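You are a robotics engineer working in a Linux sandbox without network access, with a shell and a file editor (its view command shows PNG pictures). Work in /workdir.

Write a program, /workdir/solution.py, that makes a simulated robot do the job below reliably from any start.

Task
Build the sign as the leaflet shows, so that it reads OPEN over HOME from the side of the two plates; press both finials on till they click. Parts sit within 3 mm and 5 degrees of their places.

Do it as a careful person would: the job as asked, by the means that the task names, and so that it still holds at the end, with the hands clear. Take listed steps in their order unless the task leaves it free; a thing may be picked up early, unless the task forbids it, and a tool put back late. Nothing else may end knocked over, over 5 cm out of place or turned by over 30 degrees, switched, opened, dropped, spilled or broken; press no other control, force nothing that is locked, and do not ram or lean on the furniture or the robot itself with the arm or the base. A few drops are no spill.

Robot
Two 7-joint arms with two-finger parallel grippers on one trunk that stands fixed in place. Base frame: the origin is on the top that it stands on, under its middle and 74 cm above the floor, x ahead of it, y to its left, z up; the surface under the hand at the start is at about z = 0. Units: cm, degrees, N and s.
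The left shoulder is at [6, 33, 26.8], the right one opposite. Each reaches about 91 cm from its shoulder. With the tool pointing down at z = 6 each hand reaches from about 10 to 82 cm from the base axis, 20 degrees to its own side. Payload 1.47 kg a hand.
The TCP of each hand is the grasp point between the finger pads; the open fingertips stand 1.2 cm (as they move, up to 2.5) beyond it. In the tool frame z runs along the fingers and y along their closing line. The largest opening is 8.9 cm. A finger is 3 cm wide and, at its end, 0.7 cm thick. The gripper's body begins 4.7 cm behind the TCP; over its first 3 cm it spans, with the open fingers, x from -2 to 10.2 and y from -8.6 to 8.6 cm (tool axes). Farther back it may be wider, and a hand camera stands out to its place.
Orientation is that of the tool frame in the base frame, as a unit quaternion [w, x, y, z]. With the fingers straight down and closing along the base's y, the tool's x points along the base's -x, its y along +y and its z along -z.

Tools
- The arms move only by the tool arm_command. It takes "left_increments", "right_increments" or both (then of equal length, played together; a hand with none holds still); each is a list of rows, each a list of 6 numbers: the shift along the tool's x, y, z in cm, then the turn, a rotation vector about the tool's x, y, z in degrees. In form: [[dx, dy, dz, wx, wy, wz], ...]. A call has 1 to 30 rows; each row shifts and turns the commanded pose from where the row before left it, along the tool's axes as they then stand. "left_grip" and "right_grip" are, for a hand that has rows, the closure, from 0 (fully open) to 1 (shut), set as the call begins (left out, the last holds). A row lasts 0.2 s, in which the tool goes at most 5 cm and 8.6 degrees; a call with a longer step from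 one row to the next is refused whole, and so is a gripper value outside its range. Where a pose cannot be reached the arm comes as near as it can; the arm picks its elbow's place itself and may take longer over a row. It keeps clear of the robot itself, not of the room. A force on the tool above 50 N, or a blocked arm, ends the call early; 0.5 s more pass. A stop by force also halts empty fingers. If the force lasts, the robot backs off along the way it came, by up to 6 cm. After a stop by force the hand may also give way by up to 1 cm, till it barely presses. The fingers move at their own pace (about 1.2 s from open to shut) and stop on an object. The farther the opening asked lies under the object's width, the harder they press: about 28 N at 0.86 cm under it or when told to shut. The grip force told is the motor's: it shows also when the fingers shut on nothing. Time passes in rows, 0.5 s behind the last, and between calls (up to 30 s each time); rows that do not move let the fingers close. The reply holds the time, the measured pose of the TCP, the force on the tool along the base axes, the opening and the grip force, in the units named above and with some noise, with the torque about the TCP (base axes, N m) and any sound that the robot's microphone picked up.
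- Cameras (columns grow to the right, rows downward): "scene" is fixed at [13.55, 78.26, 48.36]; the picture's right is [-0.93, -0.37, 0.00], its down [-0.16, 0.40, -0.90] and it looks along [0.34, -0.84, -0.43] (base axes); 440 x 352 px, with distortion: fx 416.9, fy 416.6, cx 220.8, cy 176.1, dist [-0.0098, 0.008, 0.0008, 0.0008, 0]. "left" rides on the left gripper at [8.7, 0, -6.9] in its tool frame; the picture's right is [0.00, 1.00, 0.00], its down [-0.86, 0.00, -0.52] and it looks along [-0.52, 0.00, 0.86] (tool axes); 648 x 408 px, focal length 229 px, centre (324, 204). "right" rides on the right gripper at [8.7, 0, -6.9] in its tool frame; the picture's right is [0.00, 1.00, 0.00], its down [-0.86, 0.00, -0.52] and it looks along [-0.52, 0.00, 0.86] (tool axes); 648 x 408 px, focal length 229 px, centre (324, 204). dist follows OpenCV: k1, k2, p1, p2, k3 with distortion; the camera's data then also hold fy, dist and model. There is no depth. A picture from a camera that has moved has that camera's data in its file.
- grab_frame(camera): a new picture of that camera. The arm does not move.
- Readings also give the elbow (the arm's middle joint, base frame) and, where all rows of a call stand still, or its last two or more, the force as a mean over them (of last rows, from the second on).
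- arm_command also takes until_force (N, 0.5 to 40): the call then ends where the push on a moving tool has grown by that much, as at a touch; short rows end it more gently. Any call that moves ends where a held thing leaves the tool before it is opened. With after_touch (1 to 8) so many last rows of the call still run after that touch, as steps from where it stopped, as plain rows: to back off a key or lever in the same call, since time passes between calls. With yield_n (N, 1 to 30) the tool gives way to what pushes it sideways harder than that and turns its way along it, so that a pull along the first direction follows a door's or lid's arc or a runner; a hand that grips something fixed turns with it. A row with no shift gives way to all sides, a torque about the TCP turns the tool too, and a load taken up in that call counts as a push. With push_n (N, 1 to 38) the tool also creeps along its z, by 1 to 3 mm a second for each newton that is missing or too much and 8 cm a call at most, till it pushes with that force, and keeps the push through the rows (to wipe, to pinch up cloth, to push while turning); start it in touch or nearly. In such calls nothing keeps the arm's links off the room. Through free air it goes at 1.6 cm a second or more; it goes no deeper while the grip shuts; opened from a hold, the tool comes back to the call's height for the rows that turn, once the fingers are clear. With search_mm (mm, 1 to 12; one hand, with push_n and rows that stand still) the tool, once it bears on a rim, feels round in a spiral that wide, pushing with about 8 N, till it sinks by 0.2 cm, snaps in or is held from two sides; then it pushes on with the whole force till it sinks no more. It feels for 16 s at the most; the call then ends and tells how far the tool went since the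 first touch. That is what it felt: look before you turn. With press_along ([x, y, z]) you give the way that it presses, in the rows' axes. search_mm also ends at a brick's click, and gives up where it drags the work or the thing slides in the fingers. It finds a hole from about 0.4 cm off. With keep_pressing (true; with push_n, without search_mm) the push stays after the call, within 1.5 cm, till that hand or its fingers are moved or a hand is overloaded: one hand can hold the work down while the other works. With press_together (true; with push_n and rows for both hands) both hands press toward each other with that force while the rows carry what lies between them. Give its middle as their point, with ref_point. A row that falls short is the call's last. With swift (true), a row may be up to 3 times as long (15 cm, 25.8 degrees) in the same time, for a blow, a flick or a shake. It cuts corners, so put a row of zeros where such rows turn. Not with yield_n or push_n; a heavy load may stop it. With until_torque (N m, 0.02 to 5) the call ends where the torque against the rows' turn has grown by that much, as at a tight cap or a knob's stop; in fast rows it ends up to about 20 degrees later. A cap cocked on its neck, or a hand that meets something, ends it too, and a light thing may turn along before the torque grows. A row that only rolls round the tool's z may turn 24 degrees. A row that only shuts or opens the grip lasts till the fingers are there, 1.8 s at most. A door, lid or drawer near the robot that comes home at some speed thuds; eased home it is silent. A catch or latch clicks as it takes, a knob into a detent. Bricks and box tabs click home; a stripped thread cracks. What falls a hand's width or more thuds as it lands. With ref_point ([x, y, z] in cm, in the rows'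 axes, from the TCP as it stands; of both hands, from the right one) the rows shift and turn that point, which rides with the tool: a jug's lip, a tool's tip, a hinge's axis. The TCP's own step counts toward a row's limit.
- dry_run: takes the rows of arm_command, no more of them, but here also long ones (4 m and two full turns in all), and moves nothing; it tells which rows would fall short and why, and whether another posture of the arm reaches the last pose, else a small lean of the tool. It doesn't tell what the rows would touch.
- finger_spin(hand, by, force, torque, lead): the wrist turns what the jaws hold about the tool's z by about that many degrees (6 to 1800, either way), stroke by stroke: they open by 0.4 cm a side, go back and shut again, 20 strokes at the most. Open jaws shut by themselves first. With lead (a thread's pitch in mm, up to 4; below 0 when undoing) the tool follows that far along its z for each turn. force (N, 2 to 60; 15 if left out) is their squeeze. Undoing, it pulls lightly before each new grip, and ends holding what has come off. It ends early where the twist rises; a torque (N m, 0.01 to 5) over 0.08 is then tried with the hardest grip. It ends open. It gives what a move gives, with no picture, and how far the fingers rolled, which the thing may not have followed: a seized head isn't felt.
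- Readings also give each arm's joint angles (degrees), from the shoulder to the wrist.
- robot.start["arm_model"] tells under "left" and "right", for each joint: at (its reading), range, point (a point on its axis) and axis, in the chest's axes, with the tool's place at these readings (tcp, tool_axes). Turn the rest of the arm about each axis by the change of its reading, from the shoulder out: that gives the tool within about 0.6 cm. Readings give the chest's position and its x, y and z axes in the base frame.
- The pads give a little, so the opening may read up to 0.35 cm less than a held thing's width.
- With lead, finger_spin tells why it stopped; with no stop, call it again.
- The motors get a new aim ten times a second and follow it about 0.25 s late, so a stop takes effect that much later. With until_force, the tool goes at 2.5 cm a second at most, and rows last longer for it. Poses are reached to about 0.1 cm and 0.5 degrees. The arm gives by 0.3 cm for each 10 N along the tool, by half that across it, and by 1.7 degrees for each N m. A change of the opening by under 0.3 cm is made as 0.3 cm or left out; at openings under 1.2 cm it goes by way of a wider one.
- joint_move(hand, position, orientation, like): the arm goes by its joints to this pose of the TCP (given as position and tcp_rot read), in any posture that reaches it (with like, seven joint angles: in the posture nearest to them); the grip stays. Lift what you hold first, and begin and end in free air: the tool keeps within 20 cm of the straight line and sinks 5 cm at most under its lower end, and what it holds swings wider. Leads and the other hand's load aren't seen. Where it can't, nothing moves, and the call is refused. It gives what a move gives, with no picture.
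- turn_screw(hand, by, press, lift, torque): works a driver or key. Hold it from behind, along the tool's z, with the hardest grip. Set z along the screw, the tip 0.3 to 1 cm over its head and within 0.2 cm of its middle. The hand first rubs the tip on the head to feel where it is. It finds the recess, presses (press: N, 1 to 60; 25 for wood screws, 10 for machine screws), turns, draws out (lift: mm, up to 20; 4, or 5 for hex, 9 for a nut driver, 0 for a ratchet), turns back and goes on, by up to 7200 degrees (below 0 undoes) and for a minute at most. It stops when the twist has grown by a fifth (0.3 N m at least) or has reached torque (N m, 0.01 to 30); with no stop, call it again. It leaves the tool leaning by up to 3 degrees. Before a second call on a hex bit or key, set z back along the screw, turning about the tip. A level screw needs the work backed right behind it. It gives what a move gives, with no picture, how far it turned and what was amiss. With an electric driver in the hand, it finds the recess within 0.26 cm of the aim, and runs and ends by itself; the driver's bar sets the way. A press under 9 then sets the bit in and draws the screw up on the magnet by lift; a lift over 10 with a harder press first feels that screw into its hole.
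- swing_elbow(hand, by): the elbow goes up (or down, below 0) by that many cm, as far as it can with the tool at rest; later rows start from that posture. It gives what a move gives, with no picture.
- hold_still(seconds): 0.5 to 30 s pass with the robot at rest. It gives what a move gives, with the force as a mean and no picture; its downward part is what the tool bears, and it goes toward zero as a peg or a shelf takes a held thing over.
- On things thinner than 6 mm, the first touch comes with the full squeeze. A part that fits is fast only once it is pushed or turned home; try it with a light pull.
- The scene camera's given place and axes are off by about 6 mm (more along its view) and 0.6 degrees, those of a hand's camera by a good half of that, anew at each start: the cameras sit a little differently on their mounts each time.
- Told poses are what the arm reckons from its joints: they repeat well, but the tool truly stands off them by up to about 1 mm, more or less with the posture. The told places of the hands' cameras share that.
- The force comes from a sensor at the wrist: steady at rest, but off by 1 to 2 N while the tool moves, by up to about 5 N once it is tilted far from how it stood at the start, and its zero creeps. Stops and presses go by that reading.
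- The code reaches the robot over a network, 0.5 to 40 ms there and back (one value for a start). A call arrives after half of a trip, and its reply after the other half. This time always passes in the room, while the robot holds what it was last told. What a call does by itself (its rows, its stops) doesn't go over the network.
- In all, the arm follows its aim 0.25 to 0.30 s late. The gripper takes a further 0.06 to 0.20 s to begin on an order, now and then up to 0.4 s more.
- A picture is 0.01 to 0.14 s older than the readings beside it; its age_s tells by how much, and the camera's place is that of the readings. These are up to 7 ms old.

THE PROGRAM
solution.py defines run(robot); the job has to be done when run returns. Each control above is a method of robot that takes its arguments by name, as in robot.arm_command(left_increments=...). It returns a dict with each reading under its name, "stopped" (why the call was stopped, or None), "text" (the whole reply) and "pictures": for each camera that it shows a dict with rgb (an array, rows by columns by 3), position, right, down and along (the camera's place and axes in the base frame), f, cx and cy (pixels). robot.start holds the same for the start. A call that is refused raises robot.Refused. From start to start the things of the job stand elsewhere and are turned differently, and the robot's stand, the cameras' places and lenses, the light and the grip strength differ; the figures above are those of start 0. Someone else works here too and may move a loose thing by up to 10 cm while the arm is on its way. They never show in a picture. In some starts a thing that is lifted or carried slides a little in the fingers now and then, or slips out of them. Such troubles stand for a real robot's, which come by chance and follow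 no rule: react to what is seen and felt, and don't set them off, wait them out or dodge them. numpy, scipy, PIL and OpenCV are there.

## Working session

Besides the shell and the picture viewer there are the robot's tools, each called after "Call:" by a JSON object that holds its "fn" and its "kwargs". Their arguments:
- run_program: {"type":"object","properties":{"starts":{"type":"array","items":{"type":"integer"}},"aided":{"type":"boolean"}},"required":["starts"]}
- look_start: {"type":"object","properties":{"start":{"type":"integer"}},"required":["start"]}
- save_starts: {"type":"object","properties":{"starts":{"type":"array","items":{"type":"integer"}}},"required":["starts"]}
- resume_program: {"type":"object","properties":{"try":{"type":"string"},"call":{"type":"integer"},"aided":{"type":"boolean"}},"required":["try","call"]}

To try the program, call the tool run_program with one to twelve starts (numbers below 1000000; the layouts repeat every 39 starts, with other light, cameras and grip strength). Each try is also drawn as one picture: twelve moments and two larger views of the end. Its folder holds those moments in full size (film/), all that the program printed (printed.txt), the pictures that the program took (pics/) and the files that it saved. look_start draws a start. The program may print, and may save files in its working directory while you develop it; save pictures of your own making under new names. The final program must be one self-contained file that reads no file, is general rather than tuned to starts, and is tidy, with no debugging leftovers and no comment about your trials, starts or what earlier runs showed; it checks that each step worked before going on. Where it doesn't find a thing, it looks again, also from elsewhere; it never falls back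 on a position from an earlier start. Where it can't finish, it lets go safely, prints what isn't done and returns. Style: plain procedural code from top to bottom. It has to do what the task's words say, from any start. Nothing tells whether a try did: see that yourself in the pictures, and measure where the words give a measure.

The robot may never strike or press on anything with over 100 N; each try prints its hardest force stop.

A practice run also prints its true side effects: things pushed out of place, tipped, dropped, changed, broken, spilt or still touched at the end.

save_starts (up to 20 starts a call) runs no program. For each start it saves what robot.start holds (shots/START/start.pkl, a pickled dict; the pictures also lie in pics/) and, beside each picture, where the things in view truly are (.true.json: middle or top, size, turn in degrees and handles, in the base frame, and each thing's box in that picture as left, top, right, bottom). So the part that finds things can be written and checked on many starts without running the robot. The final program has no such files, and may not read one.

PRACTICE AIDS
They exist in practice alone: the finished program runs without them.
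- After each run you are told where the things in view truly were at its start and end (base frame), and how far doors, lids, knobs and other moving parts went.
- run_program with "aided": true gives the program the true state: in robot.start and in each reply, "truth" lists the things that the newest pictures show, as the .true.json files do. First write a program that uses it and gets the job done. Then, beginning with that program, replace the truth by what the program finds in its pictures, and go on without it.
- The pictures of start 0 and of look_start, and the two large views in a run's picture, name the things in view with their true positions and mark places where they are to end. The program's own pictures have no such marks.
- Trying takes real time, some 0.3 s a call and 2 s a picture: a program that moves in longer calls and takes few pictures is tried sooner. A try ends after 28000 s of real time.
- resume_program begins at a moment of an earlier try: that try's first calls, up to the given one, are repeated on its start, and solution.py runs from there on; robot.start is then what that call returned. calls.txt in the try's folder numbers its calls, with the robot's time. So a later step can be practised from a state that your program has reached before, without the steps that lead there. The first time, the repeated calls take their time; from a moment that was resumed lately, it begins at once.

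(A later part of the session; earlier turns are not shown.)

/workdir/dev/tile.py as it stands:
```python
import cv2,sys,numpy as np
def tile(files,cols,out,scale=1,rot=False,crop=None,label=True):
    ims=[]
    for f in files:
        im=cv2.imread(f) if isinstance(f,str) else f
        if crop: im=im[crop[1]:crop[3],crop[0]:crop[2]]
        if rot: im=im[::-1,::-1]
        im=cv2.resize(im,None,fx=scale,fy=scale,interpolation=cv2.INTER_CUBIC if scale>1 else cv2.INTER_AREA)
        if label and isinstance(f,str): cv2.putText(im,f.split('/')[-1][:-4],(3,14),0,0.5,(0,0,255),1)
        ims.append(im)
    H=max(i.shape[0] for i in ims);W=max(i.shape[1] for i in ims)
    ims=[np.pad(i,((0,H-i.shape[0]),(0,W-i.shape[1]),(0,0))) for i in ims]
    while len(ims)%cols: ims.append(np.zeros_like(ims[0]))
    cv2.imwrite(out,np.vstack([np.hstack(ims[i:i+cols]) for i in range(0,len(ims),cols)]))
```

```bash
cd /workdir; cat src/a_head.py src/b_models.py src/c_vision.py
```

```text
"""Builds the OPEN HOME sign in the order of its leaflet.

The hand cameras find the parts by matching solid models to the edges in the
pictures. Each part is then gripped, looked at in the hand, felt into its place
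and checked there. Lengths are in cm, angles in degrees, poses are 4 x 4 matrices.
"""
from functools import lru_cache

import cv2
import numpy as np
from scipy.spatial.transform import Rotation

HANDS = ("left", "right")
state = {}


# ---------------------------------------------------------------- poses

def shift(x=0.0, y=0.0, z=0.0):
    T = np.eye(4)
    T[:3, 3] = x, y, z
    return T


def turn(x=0.0, y=0.0, z=0.0):
    T = np.eye(4)
    T[:3, :3] = Rotation.from_rotvec([x, y, z], degrees=True).as_matrix()
    return T


def inv(T):
    return np.linalg.inv(T)


def apply(T, points):
    return np.asarray(points, float) @ T[:3, :3].T + T[:3, 3]


def rotvec(T):
    return Rotation.from_matrix(T[:3, :3]).as_rotvec(degrees=True)


def length(v):
    return np.linalg.norm(v, axis=-1)


def unit(v):
    return v / (length(v)[..., None] + 1e-12)


def heading(v):
    return np.degrees(np.arctan2(v[1], v[0]))


def moved(T, by):
    """The pose T shifted by a vector in base axes."""
    return shift(*by) @ T


def twist(step):
    return shift(*step[:3]) @ turn(*step[3:])


DOWN = turn(y=180)
UP = np.array([0.0, 0.0, 1.0])


# ---------------------------------------------------------------- the kit
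# A part's frame lies in the middle of its underside: x to the reader's right,
# y away from the reader, z up.

SIZE = {"plinth": (35.0, 11.2, 3.0), "rail": (33.6, 3.4, 2.2), "post": (1.8, 1.8, 13.0),
        "finial": (2.7, 2.7, 3.4), "day": (12.0, 1.6, 3.6), "time": (7.0, 1.6, 3.6),
        "leaflet": (42.0, 19.3, 26.5), **dict.fromkeys("HOMEPN", (4.4, 1.8, 6.9))}
COLOUR = {"plinth": "wood", "rail": "wood", "post": "blue", "finial": "blue",
          "day": "red", "time": "green", **dict.fromkeys("HOMEPN", "white")}
LETTER_X = (-9.3, -3.1, 3.1, 9.3)
POST_X = (-15.0, 15.0)
ROW_Y, PLATE_Y = 1.6, -3.6
PLATE_X = {"day": -4.5, "time": 7.0}
PLAY = 0.1
FOOT, GLYPH_THICKNESS = 1.6, 1.4
SHOULDER, PIN_RADIUS = 9.5, 0.5
BALL_RADIUS, COLLAR_RADIUS, COLLAR_HEIGHT, BORE_RADIUS = 1.35, 1.15, 1.0, 0.52
BALL = np.array([0.0, 0.0, 2.05])
LEAFLET_FACE, LEAFLET_LEAN = 31.0, 31.0


def arc(x, y, a, b, start=0, end=345):
    t = np.radians(np.arange(start, end + 1, 15))
    return list(zip(x + a * np.cos(t), y + b * np.sin(t)))


def oblong(x, y, width, depth):
    a, b = width / 2, depth / 2
    return [(x - a, y - b), (x + a, y - b), (x + a, y + b), (x - a, y + b)]


# Outlines run anticlockwise, holes clockwise.
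GLYPHS = {
    "H": [[(-2.05, 1.6), (-1, 1.6), (-1, 4.05), (1, 4.05), (1, 1.6), (2.05, 1.6), (2.05, 6.9),
           (1, 6.9), (1, 4.95), (-1, 4.95), (-1, 6.9), (-2.05, 6.9)]],
    "O": [arc(0, 4.22, 2.1, 2.68), arc(0, 4.25, 1.08, 1.65)[::-1]],
    "M": [[(-2.05, 1.6), (-1.1, 1.6), (-1.1, 4.5), (-0.5, 3.1), (0.5, 3.1), (1.1, 4.5), (1.1, 1.6),
           (2.05, 1.6), (2.05, 6.9), (0.85, 6.9), (0, 4.55), (-0.85, 6.9), (-2.05, 6.9)]],
    "E": [[(-2.05, 1.6), (2.05, 1.6), (2.05, 2.7), (-1, 2.7), (-1, 3.85), (1.5, 3.85), (1.5, 4.8),
           (-1, 4.8), (-1, 5.9), (2.05, 5.9), (2.05, 6.9), (-2.05, 6.9)]],
    "P": [[(-2.05, 1.6), (-1, 1.6), (-1, 3.75), *arc(0.5, 5.325, 1.575, 1.575, -90, 90), (-2.05, 6.9)],
          [(-1, 4.65), *arc(0.45, 5.325, 0.675, 0.675, -90, 90), (-1, 6)][::-1]],
    "N": [[(-2.05, 1.6), (-1, 1.6), (-1, 5), (0.8, 1.6), (2.05, 1.6), (2.05, 6.9), (1, 6.9), (1, 3.6),
           (-0.8, 6.9), (-2.05, 6.9)]],
}


def edge(a, b, normal_a, normal_b, step):
    """Samples of an edge, as rows of point, direction and the normals of its two faces."""
    a, b = np.array(a, float), np.array(b, float)
    n = max(1, int(round(length(b - a) / step)))
    points = a + np.outer((np.arange(n) + 0.5) / n, b - a)
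    return np.stack(np.broadcast_arrays(points, unit(b - a), normal_a, normal_b), 1)


def prism(loop, low, high, step):
    """Edges of an outline in x and y that is drawn out along z."""
    corners = np.c_[np.array(loop, float), np.zeros(len(loop))]
    ahead = np.roll(corners, -1, 0)
    normals = np.cross(unit(ahead - corners), UP)
    rows = []
    for a, b, normal, before in zip(corners, ahead, normals, np.roll(normals, 1, 0)):
        rows.append(edge(a + low * UP, b + low * UP, normal, -UP, step))
        rows.append(edge(a + high * UP, b + high * UP, normal, UP, step))
        if normal @ before < 0.9 and np.cross(before, normal)[2] > 0:
            rows.append(edge(a + low * UP, a + high * UP, normal, before, step))
    return np.concatenate(rows)


def rim(loop, z, step, facing=UP):
    """Edges round an opening in a level face."""
    return np.concatenate([edge((*a, z), (*b, z), facing, facing, step)
                           for a, b in zip(loop, loop[1:] + loop[:1])])


@lru_cache(None)
def edges_of(kind):
    width, depth, height = SIZE[kind]
    if kind in GLYPHS:
        glyph = np.concatenate([prism(loop, -GLYPH_THICKNESS / 2, GLYPH_THICKNESS / 2, 0.45)
                                for loop in GLYPHS[kind]]) @ turn(x=90)[:3, :3].T
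        return np.concatenate([glyph[glyph[:, 0, 2] > FOOT + 0.05],
                               prism(oblong(0, 0, width, depth), 0, FOOT, 0.45)])
    if kind == "plinth":
        slots = [oblong(x, ROW_Y, 4.4 + PLAY, 1.8 + PLAY) for x in LETTER_X]
        slots += [oblong(x, ROW_Y, 1.8 + PLAY, 1.8 + PLAY) for x in POST_X]
        slots += [oblong(x, PLATE_Y, SIZE[k][0] + PLAY, 1.6 + PLAY) for k, x in PLATE_X.items()]
        return np.concatenate([rim(oblong(0, 0, width, depth), height, 1.0)]
                              + [rim(slot, height, 0.4) for slot in slots])
    if kind == "rail":
        slots = [oblong(x, 0, 4.4 + PLAY, 1.8 + PLAY) for x in LETTER_X]
        slots += [arc(x, 0, 0.57, 0.57) for x in POST_X]
        return np.concatenate([prism(oblong(0, 0, width, depth), 0, height, 0.8)]
                              + [rim(slot, height, 0.4) for slot in slots])
    if kind == "leaflet":
        return rim(oblong(0, LEAFLET_FACE / 2, width, LEAFLET_FACE), 0, 0.7) @ turn(x=90 - LEAFLET_LEAN)[:3, :3].T
    if kind == "post":
        return prism(oblong(0, 0, width, depth), 0, SHOULDER, 0.35)
    if kind == "finial":
        return np.concatenate([prism(arc(0, 0, COLLAR_RADIUS, COLLAR_RADIUS), 0, COLLAR_HEIGHT, 1.0),
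                               rim(arc(0, 0, BORE_RADIUS, BORE_RADIUS)[::2], 0, 1.0, -UP)])
    return prism(oblong(0, 0, width, depth), 0, height, 0.4)


@lru_cache(None)
def glyph_mask(kind):
    """The letter's face in 0.5 mm cells, a little shrunk."""
    mask = np.zeros((160, 120), np.uint8)
    cv2.fillPoly(mask, [np.int32(np.round(np.array(loop) * 20 + (60, 10))) for loop in GLYPHS[kind]], 1)
    return cv2.erode(mask, np.ones((3, 3), np.uint8)) > 0


def inside(kind, p):
    """Which points lie within the part, for parts that can hide their own edges."""
    x, y, z = p[..., 0], p[..., 1], p[..., 2]
    if kind in GLYPHS:
        face = glyph_mask(kind)[np.clip(z * 20 + 10.5, 0, 159).astype(int),
                                np.clip(x * 20 + 60.5, 0, 119).astype(int)]
        return ((face & (abs(y) < GLYPH_THICKNESS / 2 - 0.03))
                | ((abs(x) < 2.17) & (abs(y) < 0.87) & (z > 0.03) & (z < FOOT - 0.03)))
    if kind == "finial":
        return ((length(p - BALL) < BALL_RADIUS - 0.03)
                | ((np.hypot(x, y) < COLLAR_RADIUS - 0.04) & (z > 0.03) & (z < COLLAR_HEIGHT - 0.03)))
    return (abs(x) < 0.87) & (abs(y) < 0.87) & (z > 0.03) & (z < SHOULDER - 0.03)


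def ball_outline(centre, radius, eye, count):
    sight = unit(eye - centre)
    side = unit(np.cross(sight, (0.13, 0.29, 0.95)))
    t = np.linspace(0, 2 * np.pi, count, endpoint=False)[:, None]
    out = np.cos(t) * side + np.sin(t) * np.cross(sight, side)
    lean = radius / length(eye - centre)
    return centre + radius * (out * np.sqrt(max(0, 1 - lean ** 2)) + lean * sight), np.cross(sight, out)


def shaft_outline(radius, low, high, eye, count):
    side = unit(np.cross(eye, UP)) * radius
    axis = np.outer(np.linspace(low, high, count), UP)
    return np.concatenate([axis + side, axis - side]), np.tile(UP, (2 * count, 1))


def outline(kind, eye):
    """Points and directions of the edges that are seen from eye, in the part's frame."""
    rows = edges_of(kind)
    sight = unit(eye - rows[:, 0])
    rows = rows[np.einsum("nij,nj->ni", rows[:, 2:], sight).max(1) > 0.02]
    pieces = [(rows[:, 0], rows[:, 1])]
    if kind == "finial":
        pieces += [ball_outline(BALL, BALL_RADIUS, eye, 36), shaft_outline(COLLAR_RADIUS, 0.1, 0.9, eye, 5)]
    if kind == "post":
        tip = SIZE["post"][2] - PIN_RADIUS
        points, directions = ball_outline(tip * UP, PIN_RADIUS, eye, 12)
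        pieces += [shaft_outline(PIN_RADIUS, SHOULDER + 0.2, tip, eye, 10),
                   (points[points[:, 2] > tip], directions[points[:, 2] > tip])]
    points, directions = (np.concatenate(column) for column in zip(*pieces))
    if kind in GLYPHS or kind in ("finial", "post"):
        rays = points[:, None] + unit(eye - points)[:, None] * np.geomspace(0.15, 6, 18)[:, None]
        seen = ~inside(kind, rays).any(1)
        points, directions = points[seen], directions[seen]
    return points, directions


# ---------------------------------------------------------------- pictures

MOUNT = shift(8.663, 0, -6.855) @ turn(y=-31.13) @ turn(z=90)


def camera_of(view):
    return view["told"] @ state["camera_error"][view["hand"]]


def project(view, points):
    """Pixel places and depths of points."""
    camera = camera_of(view)
    p = (points - camera[:3, 3]) @ camera[:3, :3]
    return p[..., :2] / np.maximum(p[..., 2:], 0.1) * view["f"] + view["centre"], p[..., 2]


def sample(image, pixels, mode=cv2.INTER_LINEAR):
    pixels = np.float32(pixels)
    flat = pixels.reshape(-1, 2)
    padded = np.resize(flat, (-(-len(flat) // 512), 512, 2))
    values = cv2.remap(image, padded, None, mode).reshape(-1, *image.shape[2:])
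    return values[:len(flat)].reshape(pixels.shape[:-1] + image.shape[2:])


def make_view(hand, picture, gap):
    """A picture with its camera, its edge maps and a mask of what the gripper leaves free."""
    told = np.eye(4)
    told[:3, :3] = Rotation.from_matrix(np.c_[picture["right"], picture["down"], picture["along"]]).as_matrix()
    told[:3, 3] = picture["position"]
    view = {"hand": hand, "told": told, "tool": told @ inv(MOUNT), "gap": gap, "f": picture["f"],
            "centre": np.array([picture["cx"], picture["cy"]]) - 0.5, "rgb": picture["rgb"]}
    view["free"] = free_mask(view)
    view["smooth"] = cv2.GaussianBlur(np.float32(picture["rgb"]), (0, 0), 0.7)
    return view


def free_mask(view):
    mask = np.ones(view["rgb"].shape[:2], np.uint8)
    for points in gripper_hulls(view["gap"]):
        pixels, _ = project(view, apply(view["tool"], points))
        cv2.fillConvexPoly(mask, cv2.convexHull(np.int32(np.round(pixels))), 0)
    mask[[0, -1]] = mask[:, [0, -1]] = 0
    return cv2.erode(mask, np.ones((7, 7), np.uint8))


def in_sight(view, pixels, depth):
    return (sample(view["free"], pixels, cv2.INTER_NEAREST) > 0) & (depth > 3)


# ---------------------------------------------------------------- the gripper's shape

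def fingertip(gap):
    """How far the fingertips stand beyond the TCP at this opening."""
    return np.interp(gap, (0, 1.8, 3.6, 5.3, 7, 8.9), (2.45, 2.5, 2.43, 2.23, 1.85, 1.22))


def corners(xs, ys, zs):
    return np.array([(x, y, z) for x in xs for y in ys for z in zs], float)


def gripper_hulls(gap):
    """Convex pieces of the fingers, their links and the body, in tool axes."""
    g, tip = gap / 2, fingertip(gap)
    hulls = [np.r_[corners((-2.2, 2.2), (-5.2, 5.2), (-4.7,)), corners((-3, 3), (-5.3, 5.3), (-9,))]]
    for side in (1, -1):
        pad = np.r_[corners((-1.55, 1.55), (g, g + 0.7), (tip,)),
                    corners((-1.55, 1.55), (g, g + 1.4), (tip - 1, tip - 4))]
        link = np.r_[corners((-1.5, 1.5), (g + 0.3, g + 1.5), (tip - 3.7, tip - 5.3)),
                     corners((-1.5, 1.5), (1.2,), (-4.7,))]
        knuckle = np.r_[corners((-0.7, 0.7), (g + 1.4,), (tip - 4, tip - 5.5)),
                        corners((-0.7, 0.7), (g + 4.95,), (tip - 6.6, tip - 7.4)),
                        corners((-0.7, 0.7), (4.5,), (-7.5,))]
        hulls += [piece * (1, side, 1) for piece in (pad, link, knuckle)]
    return hulls


# ---------------------------------------------------------------- fitting models to edges

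def find_edges(view, points, directions, reach, masked=True):
    """For model edge points: the distance to the picture's edge, how that changes as the
    point moves, and a weight. Points that aren't in sight are left out."""
    pixels, depth = project(view, points)
    along = project(view, points + 0.02 * directions)[0] - pixels
    seen = length(along) * depth > 0.004 * view["f"]
    if masked:
        seen &= in_sight(view, pixels, depth)
    points, pixels, along = points[seen], pixels[seen], unit(along[seen])
    if not len(points):
        return points, np.zeros(0), points, np.zeros(0)
    normal = along[:, ::-1] * (1, -1)
    offsets = np.arange(-reach - 1, reach + 1.01, 0.5)
    line = pixels[:, None] + offsets[:, None] * normal[:, None]
    profile = sum(sample(view["smooth"], line + k * along[:, None]) for k in (-1, 0, 1)) / 3
    slope = length(profile[:, 2:] - profile[:, :-2]) / (profile[:, 1:-1].mean(2) + 25)
    middle, before, after, offsets = slope[:, 1:-1], slope[:, :-2], slope[:, 2:], offsets[2:-2]
    strength = middle / (middle + 0.04) * ((middle >= before) & (middle > after))
    best = np.arange(len(points)), (strength * np.exp(-(offsets / reach) ** 2)).argmax(1)
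    bend = np.minimum(before[best] - 2 * middle[best] + after[best], -1e-9)
    distance = offsets[best[1]] + np.clip(0.25 * (before[best] - after[best]) / bend, -0.25, 0.25)
    rate = np.stack([((project(view, points + 0.01 * axis)[0] - pixels) * normal).sum(1) * 100
                     for axis in np.eye(3)], 1)
    return points, distance, rate, strength[best] ** 2


def model_edges(view, kind, pose, reach):
    points, directions = outline(kind, apply(inv(pose), camera_of(view)[:3, 3]))
    return find_edges(view, apply(pose, points), directions @ pose[:3, :3].T, reach)


def rates_for(frame, points, rate):
    """How the pixel distances change with a shift and a turn about the frame's own axes."""
    rate = rate @ frame[:3, :3]
    return np.c_[rate, np.radians(np.cross(apply(inv(frame), points), rate))]


def solve(rates, distance, weight, reach, spread, so_far):
    """One robust least-squares step; spread tells how far each unknown may go from its start."""
    prior = 1 / np.maximum(spread, 1e-4) ** 2
    step = np.zeros(len(prior))
    for scale in (reach / 2, reach / 4):
        w = weight / (1 + ((distance - rates @ step) / max(scale, 0.5)) ** 2)
        step = np.linalg.solve(rates.T * w @ rates + np.diag(prior), rates.T @ (w * distance) - prior * so_far)
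    return step


def refine(kind, pose, views, spread, frame=None, reaches=(4, 3, 2, 2, 1.5)):
    """Moves a model onto the edges of the views. It may shift and turn about the axes of
    frame (level axes at the part, if left out) by about as much as spread says."""
    frame = shift(*pose[:3, 3]) if frame is None else frame
    local, total = inv(frame) @ pose, np.zeros(6)
    for reach in reaches:
        found = [model_edges(view, kind, frame @ twist(total) @ local, reach) for view in views]
        points, distance, rate, weight = (np.concatenate(column) for column in zip(*found))
        total += solve(rates_for(moved(frame, frame[:3, :3] @ total[:3]), points, rate),
                       distance, weight, reach, spread, total)
    return frame @ twist(total) @ local
```

```bash
cd /workdir; cat src/e_arm.py src/f_move.py dev/collect.txt
```

```text
# ---------------------------------------------------------------- arm kinematics

def other(hand):
    return HANDS[1 - HANDS.index(hand)]


def joints(hand):
    return np.array(state["reading"][hand + "_joint angles"], float)


def tool(hand):
    w, x, y, z = state["reading"][hand + "_tcp_rot"]
    T = shift(*state["reading"][hand + "_position"])
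    T[:3, :3] = Rotation.from_quat([x, y, z, w]).as_matrix()
    return T


def gap_of(hand):
    return state["reading"][hand + "_finger_gap"]


def chain(hand, q):
    """Joint points, joint axes and tool poses for rows of joint angles."""
    model = state["arm_model"][hand]
    angles = np.radians(np.atleast_2d(q) - model["at"])
    R, t = np.tile(np.eye(3), (len(angles), 1, 1)), np.tile(state["chest"], (len(angles), 1))
    points, axes = [], []
    for angle, axis, point in zip(angles.T, unit(np.array(model["axis"])), np.array(model["point"])):
        points.append(R @ point + t)
        axes.append(R @ axis)
        K = np.cross(np.eye(3), axis)
        R = R @ (np.eye(3) + np.sin(angle)[:, None, None] * K + (1 - np.cos(angle))[:, None, None] * (K @ K))
        t = points[-1] - R @ point
    T = np.tile(np.eye(4), (len(angles), 1, 1))
    T[:, :3, :3], T[:, :3, 3] = R @ np.array(model["tool_axes"]).T, R @ model["tcp"] + t
    return np.stack(points, 1), np.stack(axes, 1), T


def converge(hand, goals, q, free=(1, 1, 1, 1, 1, 1, 1), rounds=14):
    """Damped least squares from q to the goal poses; gives the angles and which arrived."""
    q = np.array(np.atleast_2d(q), float)
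    for _ in range(rounds):
        points, axes, T = chain(hand, q)
        miss = goals[..., :3, :3] @ T[:, :3, :3].transpose(0, 2, 1)
        spin = np.stack([miss[:, 2, 1] - miss[:, 1, 2], miss[:, 0, 2] - miss[:, 2, 0],
                         miss[:, 1, 0] - miss[:, 0, 1]], 1) / 2
        angle = np.arctan2(length(spin), (np.trace(miss, axis1=1, axis2=2) - 1) / 2)
        error = np.c_[(goals[..., :3, 3] - T[:, :3, 3]) / 30, unit(spin) * angle[:, None]]
        J = np.concatenate([np.cross(axes, T[:, None, :3, 3] - points) / 30, axes], 2) * np.array(free)[:, None]
        step = (J @ np.linalg.solve(J.transpose(0, 2, 1) @ J + 2e-3 * np.eye(6), error[..., None]))[..., 0]
        q += np.degrees(step * np.minimum(1, 0.5 / (abs(step).max(1, keepdims=True) + 1e-9)))
    return q, length(error) < 2e-3


def awkwardness(hand, q):
    """A cost of postures: low with the elbow up and the joints far from their ends."""
    low, high = np.array(state["arm_model"][hand]["range"]).T
    room = np.minimum(q - low, high - q)
    cost = (abs(q[:, 2]) / 60 + abs(q[:, 4]) / 200 + np.clip(1 - room / 22, 0, 1).sum(1) * 2
            + np.clip(1 - abs(q[:, 5]) / 20, 0, 1) + np.clip(-q[:, 1] - 60, 0, 99) / 15)
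    return np.where((room > (8, 8, 8, 5, 8, 8, 9)).all(1), cost, np.inf)


def postures(hand, goals):
    """For each goal pose, several postures that reach it and their costs (inf where none does)."""
    offset = goals[:, :3, 3] - state["chest"] - state["arm_model"][hand]["point"][0]
    base = heading(offset.T) * state["arm_model"][hand]["axis"][0][2]
    seeds = np.array([(-swivel, -10, swivel, 125, wrist, 60, 0) for swivel in (0, -30, 30)
                      for wrist in (0, -75, 75)], float)
    q = np.tile(seeds, (len(goals), 1))
    q[:, 0] += np.repeat(base, len(seeds))
    goals = np.repeat(goals, len(seeds), 0)
    q, arrived = converge(hand, goals, q, (1, 1, 0, 1, 1, 1, 1), 26)
    q[:, 6] = (q[:, 6] + 180) % 360 - 180
    cost = np.where(arrived, awkwardness(hand, q), np.inf)
    return q.reshape(-1, len(seeds), 7), cost.reshape(-1, len(seeds))


# ---------------------------------------------------------------- clearance
# An obstacle is a box with rounded edges: (pose of its middle, half sizes, radius).

def block(frame, xs, ys, zs, radius=0.0):
    low, high = np.array([xs, ys, zs], float).T
    return frame @ shift(*(low + high) / 2), (high - low) / 2, radius


def distances(points, obstacles):
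    """From each point to the nearest obstacle."""
    nearest = np.full(points.shape[:-1], 30.0)
    flat = points.reshape(-1, 3)
    low, high = flat.min(0), flat.max(0)
    for pose, half, radius in obstacles:
        centre, extent = pose[:3, 3], abs(pose[:3, :3]) @ half + radius + 12
        if (centre + extent > low).all() and (centre - extent < high).all():
            d = abs((flat - centre) @ pose[:3, :3]) - half
            beyond = np.maximum(d, 0)
            d = np.sqrt(np.einsum("ij,ij->i", beyond, beyond)) + np.minimum(np.maximum(np.maximum(
                d[:, 0], d[:, 1]), d[:, 2]), 0)
            nearest = np.minimum(nearest, d.reshape(nearest.shape) - radius)
    return nearest


def fill(hulls, spacing):
    """Points that span convex pieces."""
    points = list(hulls)
    for hull in hulls:
        a, b = (hull[i] for i in np.triu_indices(len(hull), 1))
        steps = np.linspace(0, 1, int(length(a - b).max() / spacing) + 2)[:, None, None]
        points.append((a + steps * (b - a)).reshape(-1, 3))
    points = np.concatenate(points)
    return points[np.unique(np.round(points / spacing * 1.2), axis=0, return_index=True)[1]]


@lru_cache(None)
def hand_points(gap):
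    """Points of the whole hand in tool axes, and the room that each should keep."""
    body, *fingers = gripper_hulls(gap)
    near = np.r_[np.concatenate(fingers), fill(fingers, 0.9)]
    far = [body, np.r_[corners((-3, 3), (-5, 5), (-9,)), corners((-3.5, 3.5), (-4, 4), (-15,))],
           corners((-5.6, -3), (-1.8, 1.8), (-8.1, -11.9)), corners((7.3, 10.4), (-1.4, 1.4), (-6.5, -9.7)),
           np.array([(3.5, 0, -12.5), (8, 0, -9.5)])]
    far = np.r_[np.concatenate(far), fill(far, 1.8)]
    points = np.r_[near, far]
    return points, np.interp(-points[:, 2], (2, 5, 7), (0.0, 0.1, 0.5))


def arm_balls(hand, q):
    """Middles and radii of balls that cover the arm from the shoulder to the flange."""
    points, axes, T = chain(hand, q)
    shoulder, upper, elbow, wrist, flange = (points[:, j] for j in (0, 2, 3, 4, 6))
    side, back = axes[:, 1], -T[:, :3, 2]
    balls = [(shoulder, 5.5), (shoulder + 6.5 * side, 5.5), (0.7 * shoulder + 0.3 * upper + 6 * side, 5.5),
             (0.5 * shoulder + 0.5 * upper + 2 * side, 5.5), (0.25 * shoulder + 0.75 * upper, 5.5), (elbow, 9)]
    balls += [(elbow + k * (wrist - elbow), radius) for k, radius in ((0.3, 7.5), (0.55, 6), (0.8, 6), (1, 6))]
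    balls += [(flange + k * back, 4.3) for k in (10, 6, 2)]
    return np.stack([middle for middle, _ in balls], 1), np.array([radius for _, radius in balls])


def robot_obstacles():
    """The camera mast between the arms, and the arms' columns."""
    origin = np.eye(4)
    found = [block(origin, (-1.5, 1.5), (-1.5, 1.5), (0, 5.5), 3), block(origin, (-11, 8.5), (-2.8, 2.8), (8, 12)),
             block(shift(z=10) @ turn(y=-12), (-2, 2), (-1.8, 1.8), (0, 70))]
    for hand in HANDS:
        foot = shift(*state["arm_model"][hand]["point"][0][:2])
        found += [block(foot, (0, 0), (0, 0), (0, 24), 4.7), block(foot, (-4.6, 4.6), (-4.6, 4.6), (0, 0), 1.2),
                  block(foot, (-8.5, -4), (-2.5, 2.5), (2, 6))]
    return found


def idle_obstacles(hand, q):
    middles, radii = arm_balls(hand, q)
    T = chain(hand, q)[2][0]
    return ([(shift(*middle), np.zeros(3), radius) for middle, radius in zip(middles[0], radii)]
            + [block(T, (-5.6, 10.4), (-8.6, 8.6), (-15, 2.5))])


def room_obstacles():
    """The leaflet, the wall behind it, and the space left to other people's things on both sides."""
    leaflet = state["leaflet"]
    square = shift(*leaflet[:2, 3])
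    return [block(leaflet @ turn(x=-LEAFLET_LEAN), (-21.3, 21.3), (-0.3, 12), (-8, LEAFLET_FACE)),
            block(square, (21, 60), (-150, 150), (0, 150)),
            block(square, (-40, 21), (-150, -44), (0, 17)), block(square, (-12, 21), (-150, -64), (0, 36)),
            block(square, (-29, 21), (46, 150), (0, 7.5)), block(square, (-32, 21), (70, 150), (0, 30)),
            block(square, (0, 21), (51, 150), (0, 38))]


def part_obstacles(kind, pose):
    width, depth, height = SIZE[kind]
    if kind == "finial":
        return [block(pose, (0, 0), (0, 0), (1.0, BALL[2]), BALL_RADIUS + 0.1)]
    if kind in GLYPHS:
        return [block(pose, (-2.2, 2.2), (-0.9, 0.9), (0, FOOT)), block(pose, (-2.1, 2.1), (-0.7, 0.7), (0, height))]
    return [block(pose, (-width / 2, width / 2), (-depth / 2, depth / 2), (0, height))]


def obstacles_for(hand, but=None, parked=False):
    """All that this hand has to keep clear of, save the part but."""
    found = room_obstacles() + robot_obstacles() + [block(np.eye(4), (-100, 200), (-200, 200), (-50, 0))]
    found += idle_obstacles(other(hand), PARK if parked else joints(other(hand)))
    for part in state["parts"]:
        if part is not but and part["pose"] is not None:
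            found += part_obstacles(part["kind"], part["pose"])
    return found


@lru_cache(None)
def part_points(kind):
    width, depth, height = SIZE[kind]
    return fill([corners((-width / 2, width / 2), (-depth / 2, depth / 2), (0, height))], 1.2)


def placed(poses, points):
    return points @ poses[:, :3, :3].transpose(0, 2, 1) + poses[:, None, :3, 3]


def hand_room(poses, gap, obstacles):
    points, margins = hand_points(round(gap, 1))
    return (distances(placed(poses, points), obstacles) - margins).min(1)


def arm_room(hand, q, gap, obstacles):
    """The least room of the arm's links to the obstacles, and of the hand to its own upper arm."""
    middles, radii = arm_balls(hand, q)
    room = (distances(middles[:, 4:], obstacles) - radii[4:]).min(1)
    points = placed(chain(hand, q)[2], hand_points(round(gap, 1))[0][::5])
    points = np.concatenate([points, middles[:, 9:]], 1)
    own = length(points[:, :, None] - middles[:, None, :4]) - radii[:4]
    own[:, -4:] -= radii[9:, None]
    return np.minimum(room, own.min((1, 2)))


# ---------------------------------------------------------------- moving

PARK = np.array([-50.0, -35, 0, 120, 0, 95, -40])
FULL_GAP = 8.88


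def call(control, **arguments):
    state["reading"] = getattr(state["robot"], control)(**arguments)
    return state["reading"]


def closure(gap):
    return float(np.interp(gap, (0, 1.81, 3.59, 5.27, FULL_GAP), (1, 0.8, 0.6, 0.4, 0)))


def rows_between(start, end, step, swing=8.0):
    """Rows that lead the tool along the straight line from one pose to another."""
    way, spin = end[:3, 3] - start[:3, 3], rotvec(inv(start) @ end)
    n = max(1, int(np.ceil(max(length(way) / step, length(spin) / swing))))
    return [[*map(float, (start @ turn(*spin * i / n))[:3, :3].T @ way / n), *map(float, spin / n)]
            for i in range(n)]


def play(hand, rows, gap=None, **options):
    """Plays rows; tells whether they all ran."""
    if gap is not None:
        options[hand + "_grip"] = closure(gap)
    for i in range(0, len(rows), 30):
        if call("arm_command", **{hand + "_increments": rows[i:i + 30]}, **options)["stopped"]:
            return False
    return True


def glide(hand, goal, step=3.0, gap=None, **options):
    return play(hand, rows_between(tool(hand), goal, step), gap, **options)


def set_gap(hand, gap):
    play(hand, [[0.0] * 6], gap)


def way_room(hand, waypoints, obstacles):
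    """The least room along straight lines in joint space."""
    q = np.concatenate([np.linspace(a, b, int(abs(b - a)[:6].max() / 2.5 + abs(b - a)[6] / 10) + 2)
                        for a, b in zip(waypoints, waypoints[1:])])
    poses, gap = chain(hand, q)[2], gap_of(hand)
    room = np.minimum(hand_room(poses, gap, obstacles), arm_room(hand, q, gap, obstacles))
    if state["held"].get(hand):
        kind, in_hand = state["held"][hand]
        room = np.minimum(room, distances(placed(poses @ in_hand, part_points(kind)), obstacles).min(1))
    return room


def ways(hand, start, end):
    """Ever higher ways between two postures."""
    yield [start, end]
    ends = np.array([start, end])
    poses = chain(hand, ends)[2]
    for height in (22, 28, 34, 42):
        raised = poses.copy()
        raised[:, 2, 3] = np.maximum(raised[:, 2, 3], height)
        (a, b), _ = converge(hand, raised, ends)
        if np.isfinite(awkwardness(hand, np.array([a, b]))).all():
            yield from ([start, a, end], [start, b, end], [start, a, b, end])
        for share in (0.5, 0.25, 0.75):
            for folded in ((-25, 0, 125, 0, 80), (-5, 0, 95, 0, 85)):
                via = start + share * (end - start)
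                via[1:6] = folded
                if height >= 34:
                    yield [start, a, via, b, end]


def find_way(hand, end, obstacles):
    start = joints(hand)
    best, best_room = None, 0.3
    for waypoints in ways(hand, start, end):
        room = way_room(hand, waypoints, obstacles)
        if room.min() > min(3.0, room[0] - 0.3, room[-1] - 0.3):
            return waypoints
        if room.min() > best_room:
            best, best_room = waypoints, room.min()
    return best


def legs(hand, a, b):
    """Cuts a line in joint space into legs along which the tool goes fairly straight."""
    path = chain(hand, np.linspace(a, b, 11))[2][:, :3, 3]
    chord = np.linspace(path[0], path[-1], 11)
    if length(path - chord).max() < 14 and path[:, 2].min() > min(path[0, 2], path[-1, 2]) - 3.5:
        return [b] if abs(b - a).max() > 0.5 else []
    return legs(hand, a, (a + b) / 2) + legs(hand, (a + b) / 2, b)


def travel(hand, q, but=None):
    """Takes the arm to a posture through free air; tells whether it arrived."""
    waypoints = find_way(hand, q, obstacles_for(hand, but))
    if waypoints is None:
        return False
    for a, b in zip(waypoints, waypoints[1:]):
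        for leg in legs(hand, a, b):
            pose = chain(hand, leg)[2][0]
            x, y, z, w = Rotation.from_matrix(pose[:3, :3]).as_quat().tolist()
            try:
                if call("joint_move", hand=hand, position=pose[:3, 3].tolist(), orientation=[w, x, y, z],
                        like=leg.tolist())["stopped"]:
                    return False
            except state["robot"].Refused:
                return False
    return True


def park(hand):
    return abs(joints(hand) - PARK)[:6].max() < 10 or travel(hand, np.r_[PARK[:6], joints(hand)[6]])


def look(hand):
    picture = state["robot"].grab_frame(camera=hand)["pictures"][hand]
    return make_view(hand, picture, gap_of(hand))


def best_posture(hand, goals, gap, obstacles, penalties=0.0):
    """The cheapest clear posture that reaches one of the goal poses, and its cost."""
    q, cost = postures(hand, goals)
    cost = cost + np.reshape(penalties + np.where(hand_room(goals, gap, obstacles) > 2, 0, np.inf), (-1, 1))
    q, cost = q.reshape(-1, 7), cost.ravel()
    cost = cost + np.where(arm_room(hand, q, gap, obstacles) > 2, 0, np.inf)
    return q[cost.argmin()], cost.min()

import pickle,time
STATIONS = ((12, 32, 180), (12, 26, 60), (-2, 40, 110), (-16, 32, 160), (-14, 16, -110), (8, 8, 130),
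            (-18, -4, 180), (10, -4, -60), (12, -26, -130), (-2, -30, -70), (-16, -24, -160), (-16, -8, -70))
def station_posture(hand, x, y, yaw):
    options = [(dx, dy, dyaw) for dx, dy in ((0, 0), (7, 0), (0, 7), (0, -7), (14, 0), (-7, 0)) for dyaw in (0, -30, 30)]
    goals = np.array([shift(x + dx, y + dy, 26) @ turn(z=yaw + dyaw) @ DOWN for dx, dy, dyaw in options])
    penalties = np.array([np.hypot(dx, dy) / 7 + abs(dyaw) / 40 for dx, dy, dyaw in options])
    return best_posture(hand, goals, FULL_GAP, obstacles_for(hand, parked=True), penalties)
def run(robot):
    state.update(robot=robot,reading=robot.start,arm_model=robot.start['arm_model'],chest=np.array([0,0,26.8]),parts=[],held={},camera_error={h:np.eye(4) for h in HANDS})
    T=robot.start['truth']; pickle.dump(T,open('truth.pkl','wb'))
    px,py,_=[t for t in T if 'plinth' in t['name']][0]['centre']
    state['leaflet']=shift(px+15,py,0)@turn(z=-90)
    plan={h:[] for h in HANDS}
    for dx,dy,yaw in STATIONS:
        o={h:station_posture(h,px+dx,py+dy,yaw) for h in HANDS}
        h=min(HANDS,key=lambda h:o[h][1]+(0.5 if (h=='left')!=(dy>0) else 0))
        if np.isfinite(o[h][1]): plan[h].append(o[h][0])
    n=0
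    for h in HANDS:
        if not plan[h]: continue
        if not park(other(h)): print('nopark')
        while plan[h]:
            i=np.argmin([abs(q-joints(h)).max() for q in plan[h]]); q=plan[h].pop(i)
            if not travel(h,q): print('fail',h,q.round()); continue
            p=robot.grab_frame(camera=h)['pictures'][h]; p['read']={k:v for k,v in state['reading'].items() if k not in('pictures','text','truth')}; p['hand']=h
            pickle.dump(p,open(f's{n:02d}.pkl','wb')); n+=1
    pickle.dump(state['reading']['truth'],open('truth2.pkl','wb'))
```

```bash
cd /workdir; cat dev/lib.py dev/geo.py dev/truth.py
```

```text
import glob,pickle,sys,json,time
sys.path.insert(0,'/workdir/dev')
for f in sorted(glob.glob('/workdir/src/*.py')): exec(compile(open(f).read(),f,'exec'),globals())
from tile import tile
np.set_printoptions(precision=3,suppress=True,linewidth=200)
def load(f): return pickle.load(open(f,'rb'))
def reset(): state['camera_error']={h:np.eye(4) for h in HANDS}
reset()
def pview(f,hand):
    p=load(f); return make_view(hand,p,p['read'][hand+'_finger_gap'] if 'read' in p else 8.88)
def draw(view,items,scale=2,crop=None,mask=False,half=60):
    im=cv2.resize(np.ascontiguousarray(view['rgb'][:,:,::-1]),None,fx=scale,fy=scale,interpolation=cv2.INTER_CUBIC)
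    if mask: im[cv2.resize(view['free'],None,fx=scale,fy=scale,interpolation=0)==0,2]=120
    for kind,T in items:
        P,D=outline(kind,apply(inv(T),camera_of(view)[:3,3])); px,d=project(view,apply(T,P))
        for u in px[(d>3)&(abs(px).max(1)<2000)]: cv2.circle(im,tuple(np.int32(np.round((u+.5)*scale-.5))),0 if scale<3 else 1,(0,0,255) if kind!='day' else (0,255,255),-1)
    if crop is not None:
        c=np.int32(project(view,np.array(crop))[0]*scale); im=np.pad(im,((600,600),(600,600),(0,0))); c=np.clip(c,0,[648*scale,408*scale])+600; h=half*scale
        im=im[c[1]-h:c[1]+h,c[0]-h:c[0]+h]
    return im
class Fake:
    class Refused(Exception): pass
    def __init__(s,n): s.start=load(f'/workdir/shots/{n}/start.pkl'); s.r=dict(s.start); s.n=0; s.t=0; s.r['truth']=[]
    def joint_move(s,hand,position,orientation,like):
        s.r=dict(s.r); s.t+=1+abs(np.array(like)-s.r[hand+'_joint angles']).max()/45; s.r[hand+'_joint angles']=like; s.r[hand+'_position']=position; s.r[hand+'_tcp_rot']=orientation; s.n+=1; return s.r
    def grab_frame(s,camera): return s.start
from lib import *
from scipy.optimize import least_squares
def bundle(views,items,hand,rounds=(8,6,4,3,2,2,1.5,1.5)):
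    tot=np.zeros(6+6*len(items)); T0=[T for k,T in items]
    sp=np.r_[.5,.5,.5,1,1,1,np.tile([3,3,.0,0,0,5],len(items))]
    for reach in rounds:
        A=[];D=[];W=[]
        for v in views:
            for i,(k,T) in enumerate(items):
                P,d,r,w=model_edges(v,k,T,reach); a=np.zeros((len(d),len(tot)))
                a[:,:6]=-rates_for(camera_of(v),P,r); a[:,6+6*i:12+6*i]=rates_for(shift(*T[:3,3]),P,r); A.append(a);D.append(d);W.append(w)
        A,D,W=map(np.concatenate,(A,D,W)); tot+=solve(A,D,W,reach,sp,tot)
        state['camera_error'][hand]=twist(tot[:6])
        items=[(k,shift(*(T0[i][:3,3]+tot[6+6*i:9+6*i]))@turn(*tot[9+6*i:12+6*i])@shift(*-T0[i][:3,3])@T0[i]) for i,(k,T) in enumerate(items)]
    print('cam',tot[:6],'med',np.median(abs(D)),[(k,T[:3,3],heading(T[:3,0])) for k,T in items])
    return items
def edge_report(views,kind,T,reach=3):
    E=edges_of(kind); out={}
    rows=[]
    for v in views:
        P,d,r,w=model_edges(v,kind,T,reach); rows.append((apply(inv(T),P),d,r@T[:3,:3],w))
    P,d,r,w=map(np.concatenate,zip(*rows))
    for p,dd,rr,ww in zip(P,d,r,w):
        j=np.argmin(length(E[:,0]-p)); ax=np.argmax(abs(E[j,1]))
        if abs(E[j,1,ax])<.9999 or ax==2 or abs(p[2]-SIZE[kind][2])>.01: continue
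        key=('y',round(p[1],2)) if ax==0 else ('x',round(p[0],2),round(p[1]/5))
        out.setdefault(key,[]).append((rr[1-ax],rr[2],dd,ww))
    for k in sorted(out):
        a=np.array(out[k]); s=least_squares(lambda x:(a[:,0]*x[0]-a[:,2])*a[:,3]**.5,[0],loss='cauchy',f_scale=.5).x
        print(k,'%.3f'%(k[1]+s[0]),len(a),end=' | ')
    print()
if __name__=='__main__':
    V=[pview(f,'left') for f in sorted(glob.glob('/workdir/runs/009_start8/cal*.pkl'))]
    it=bundle(V,[('plinth',shift(43.8,.2,0)@turn(z=-100)),('rail',shift(23.7,-1.2,0)@turn(z=-91))],'left')
    edge_report(V,*it[0]); edge_report(V,*it[1])
    tile([draw(v,it,1,mask=True) for v in V[:4]],2,'/workdir/view/m.png')
    V=[pview(f,'right') for f in sorted(glob.glob('/workdir/runs/006_start0/[pr][la]*.pkl'))+['/workdir/runs/007_start0/own0.pkl']]
    it=bundle(V,[('plinth',shift(38.2,-3.4,0)@turn(z=-90)),('rail',shift(16,-2.5,0)@turn(z=70))],'right')
    edge_report(V,*it[0]); edge_report(V,*it[1])
import json,glob
def truth(s):
    out={}
    for c in ('scene','left','right'):
        for t in json.load(open(f'/workdir/shots/{s}/pics/000_{c}.true.json'))['things']:
            out[(t['name'],tuple(t['centre']))]=t
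    return list(out.values())
if __name__=='__main__':
    for s in range(39):
        T=truth(s)
        print(s,len(T),' | '.join(f"{t['name'].split()[-1][:4] if 'plate' not in t['name'] else t['name'][:3]} {t['centre'][0]:.0f},{t['centre'][1]:.0f},{t['yaw']:.0f}" for t in sorted(T,key=lambda t:t['name'][::-1])))
    print({(t['name'],tuple(t['size']),t['tilt'],t['centre'][2]) for s in range(39) for t in truth(s)})
    print({k for s in range(39) for t in truth(s) for k in t})
```

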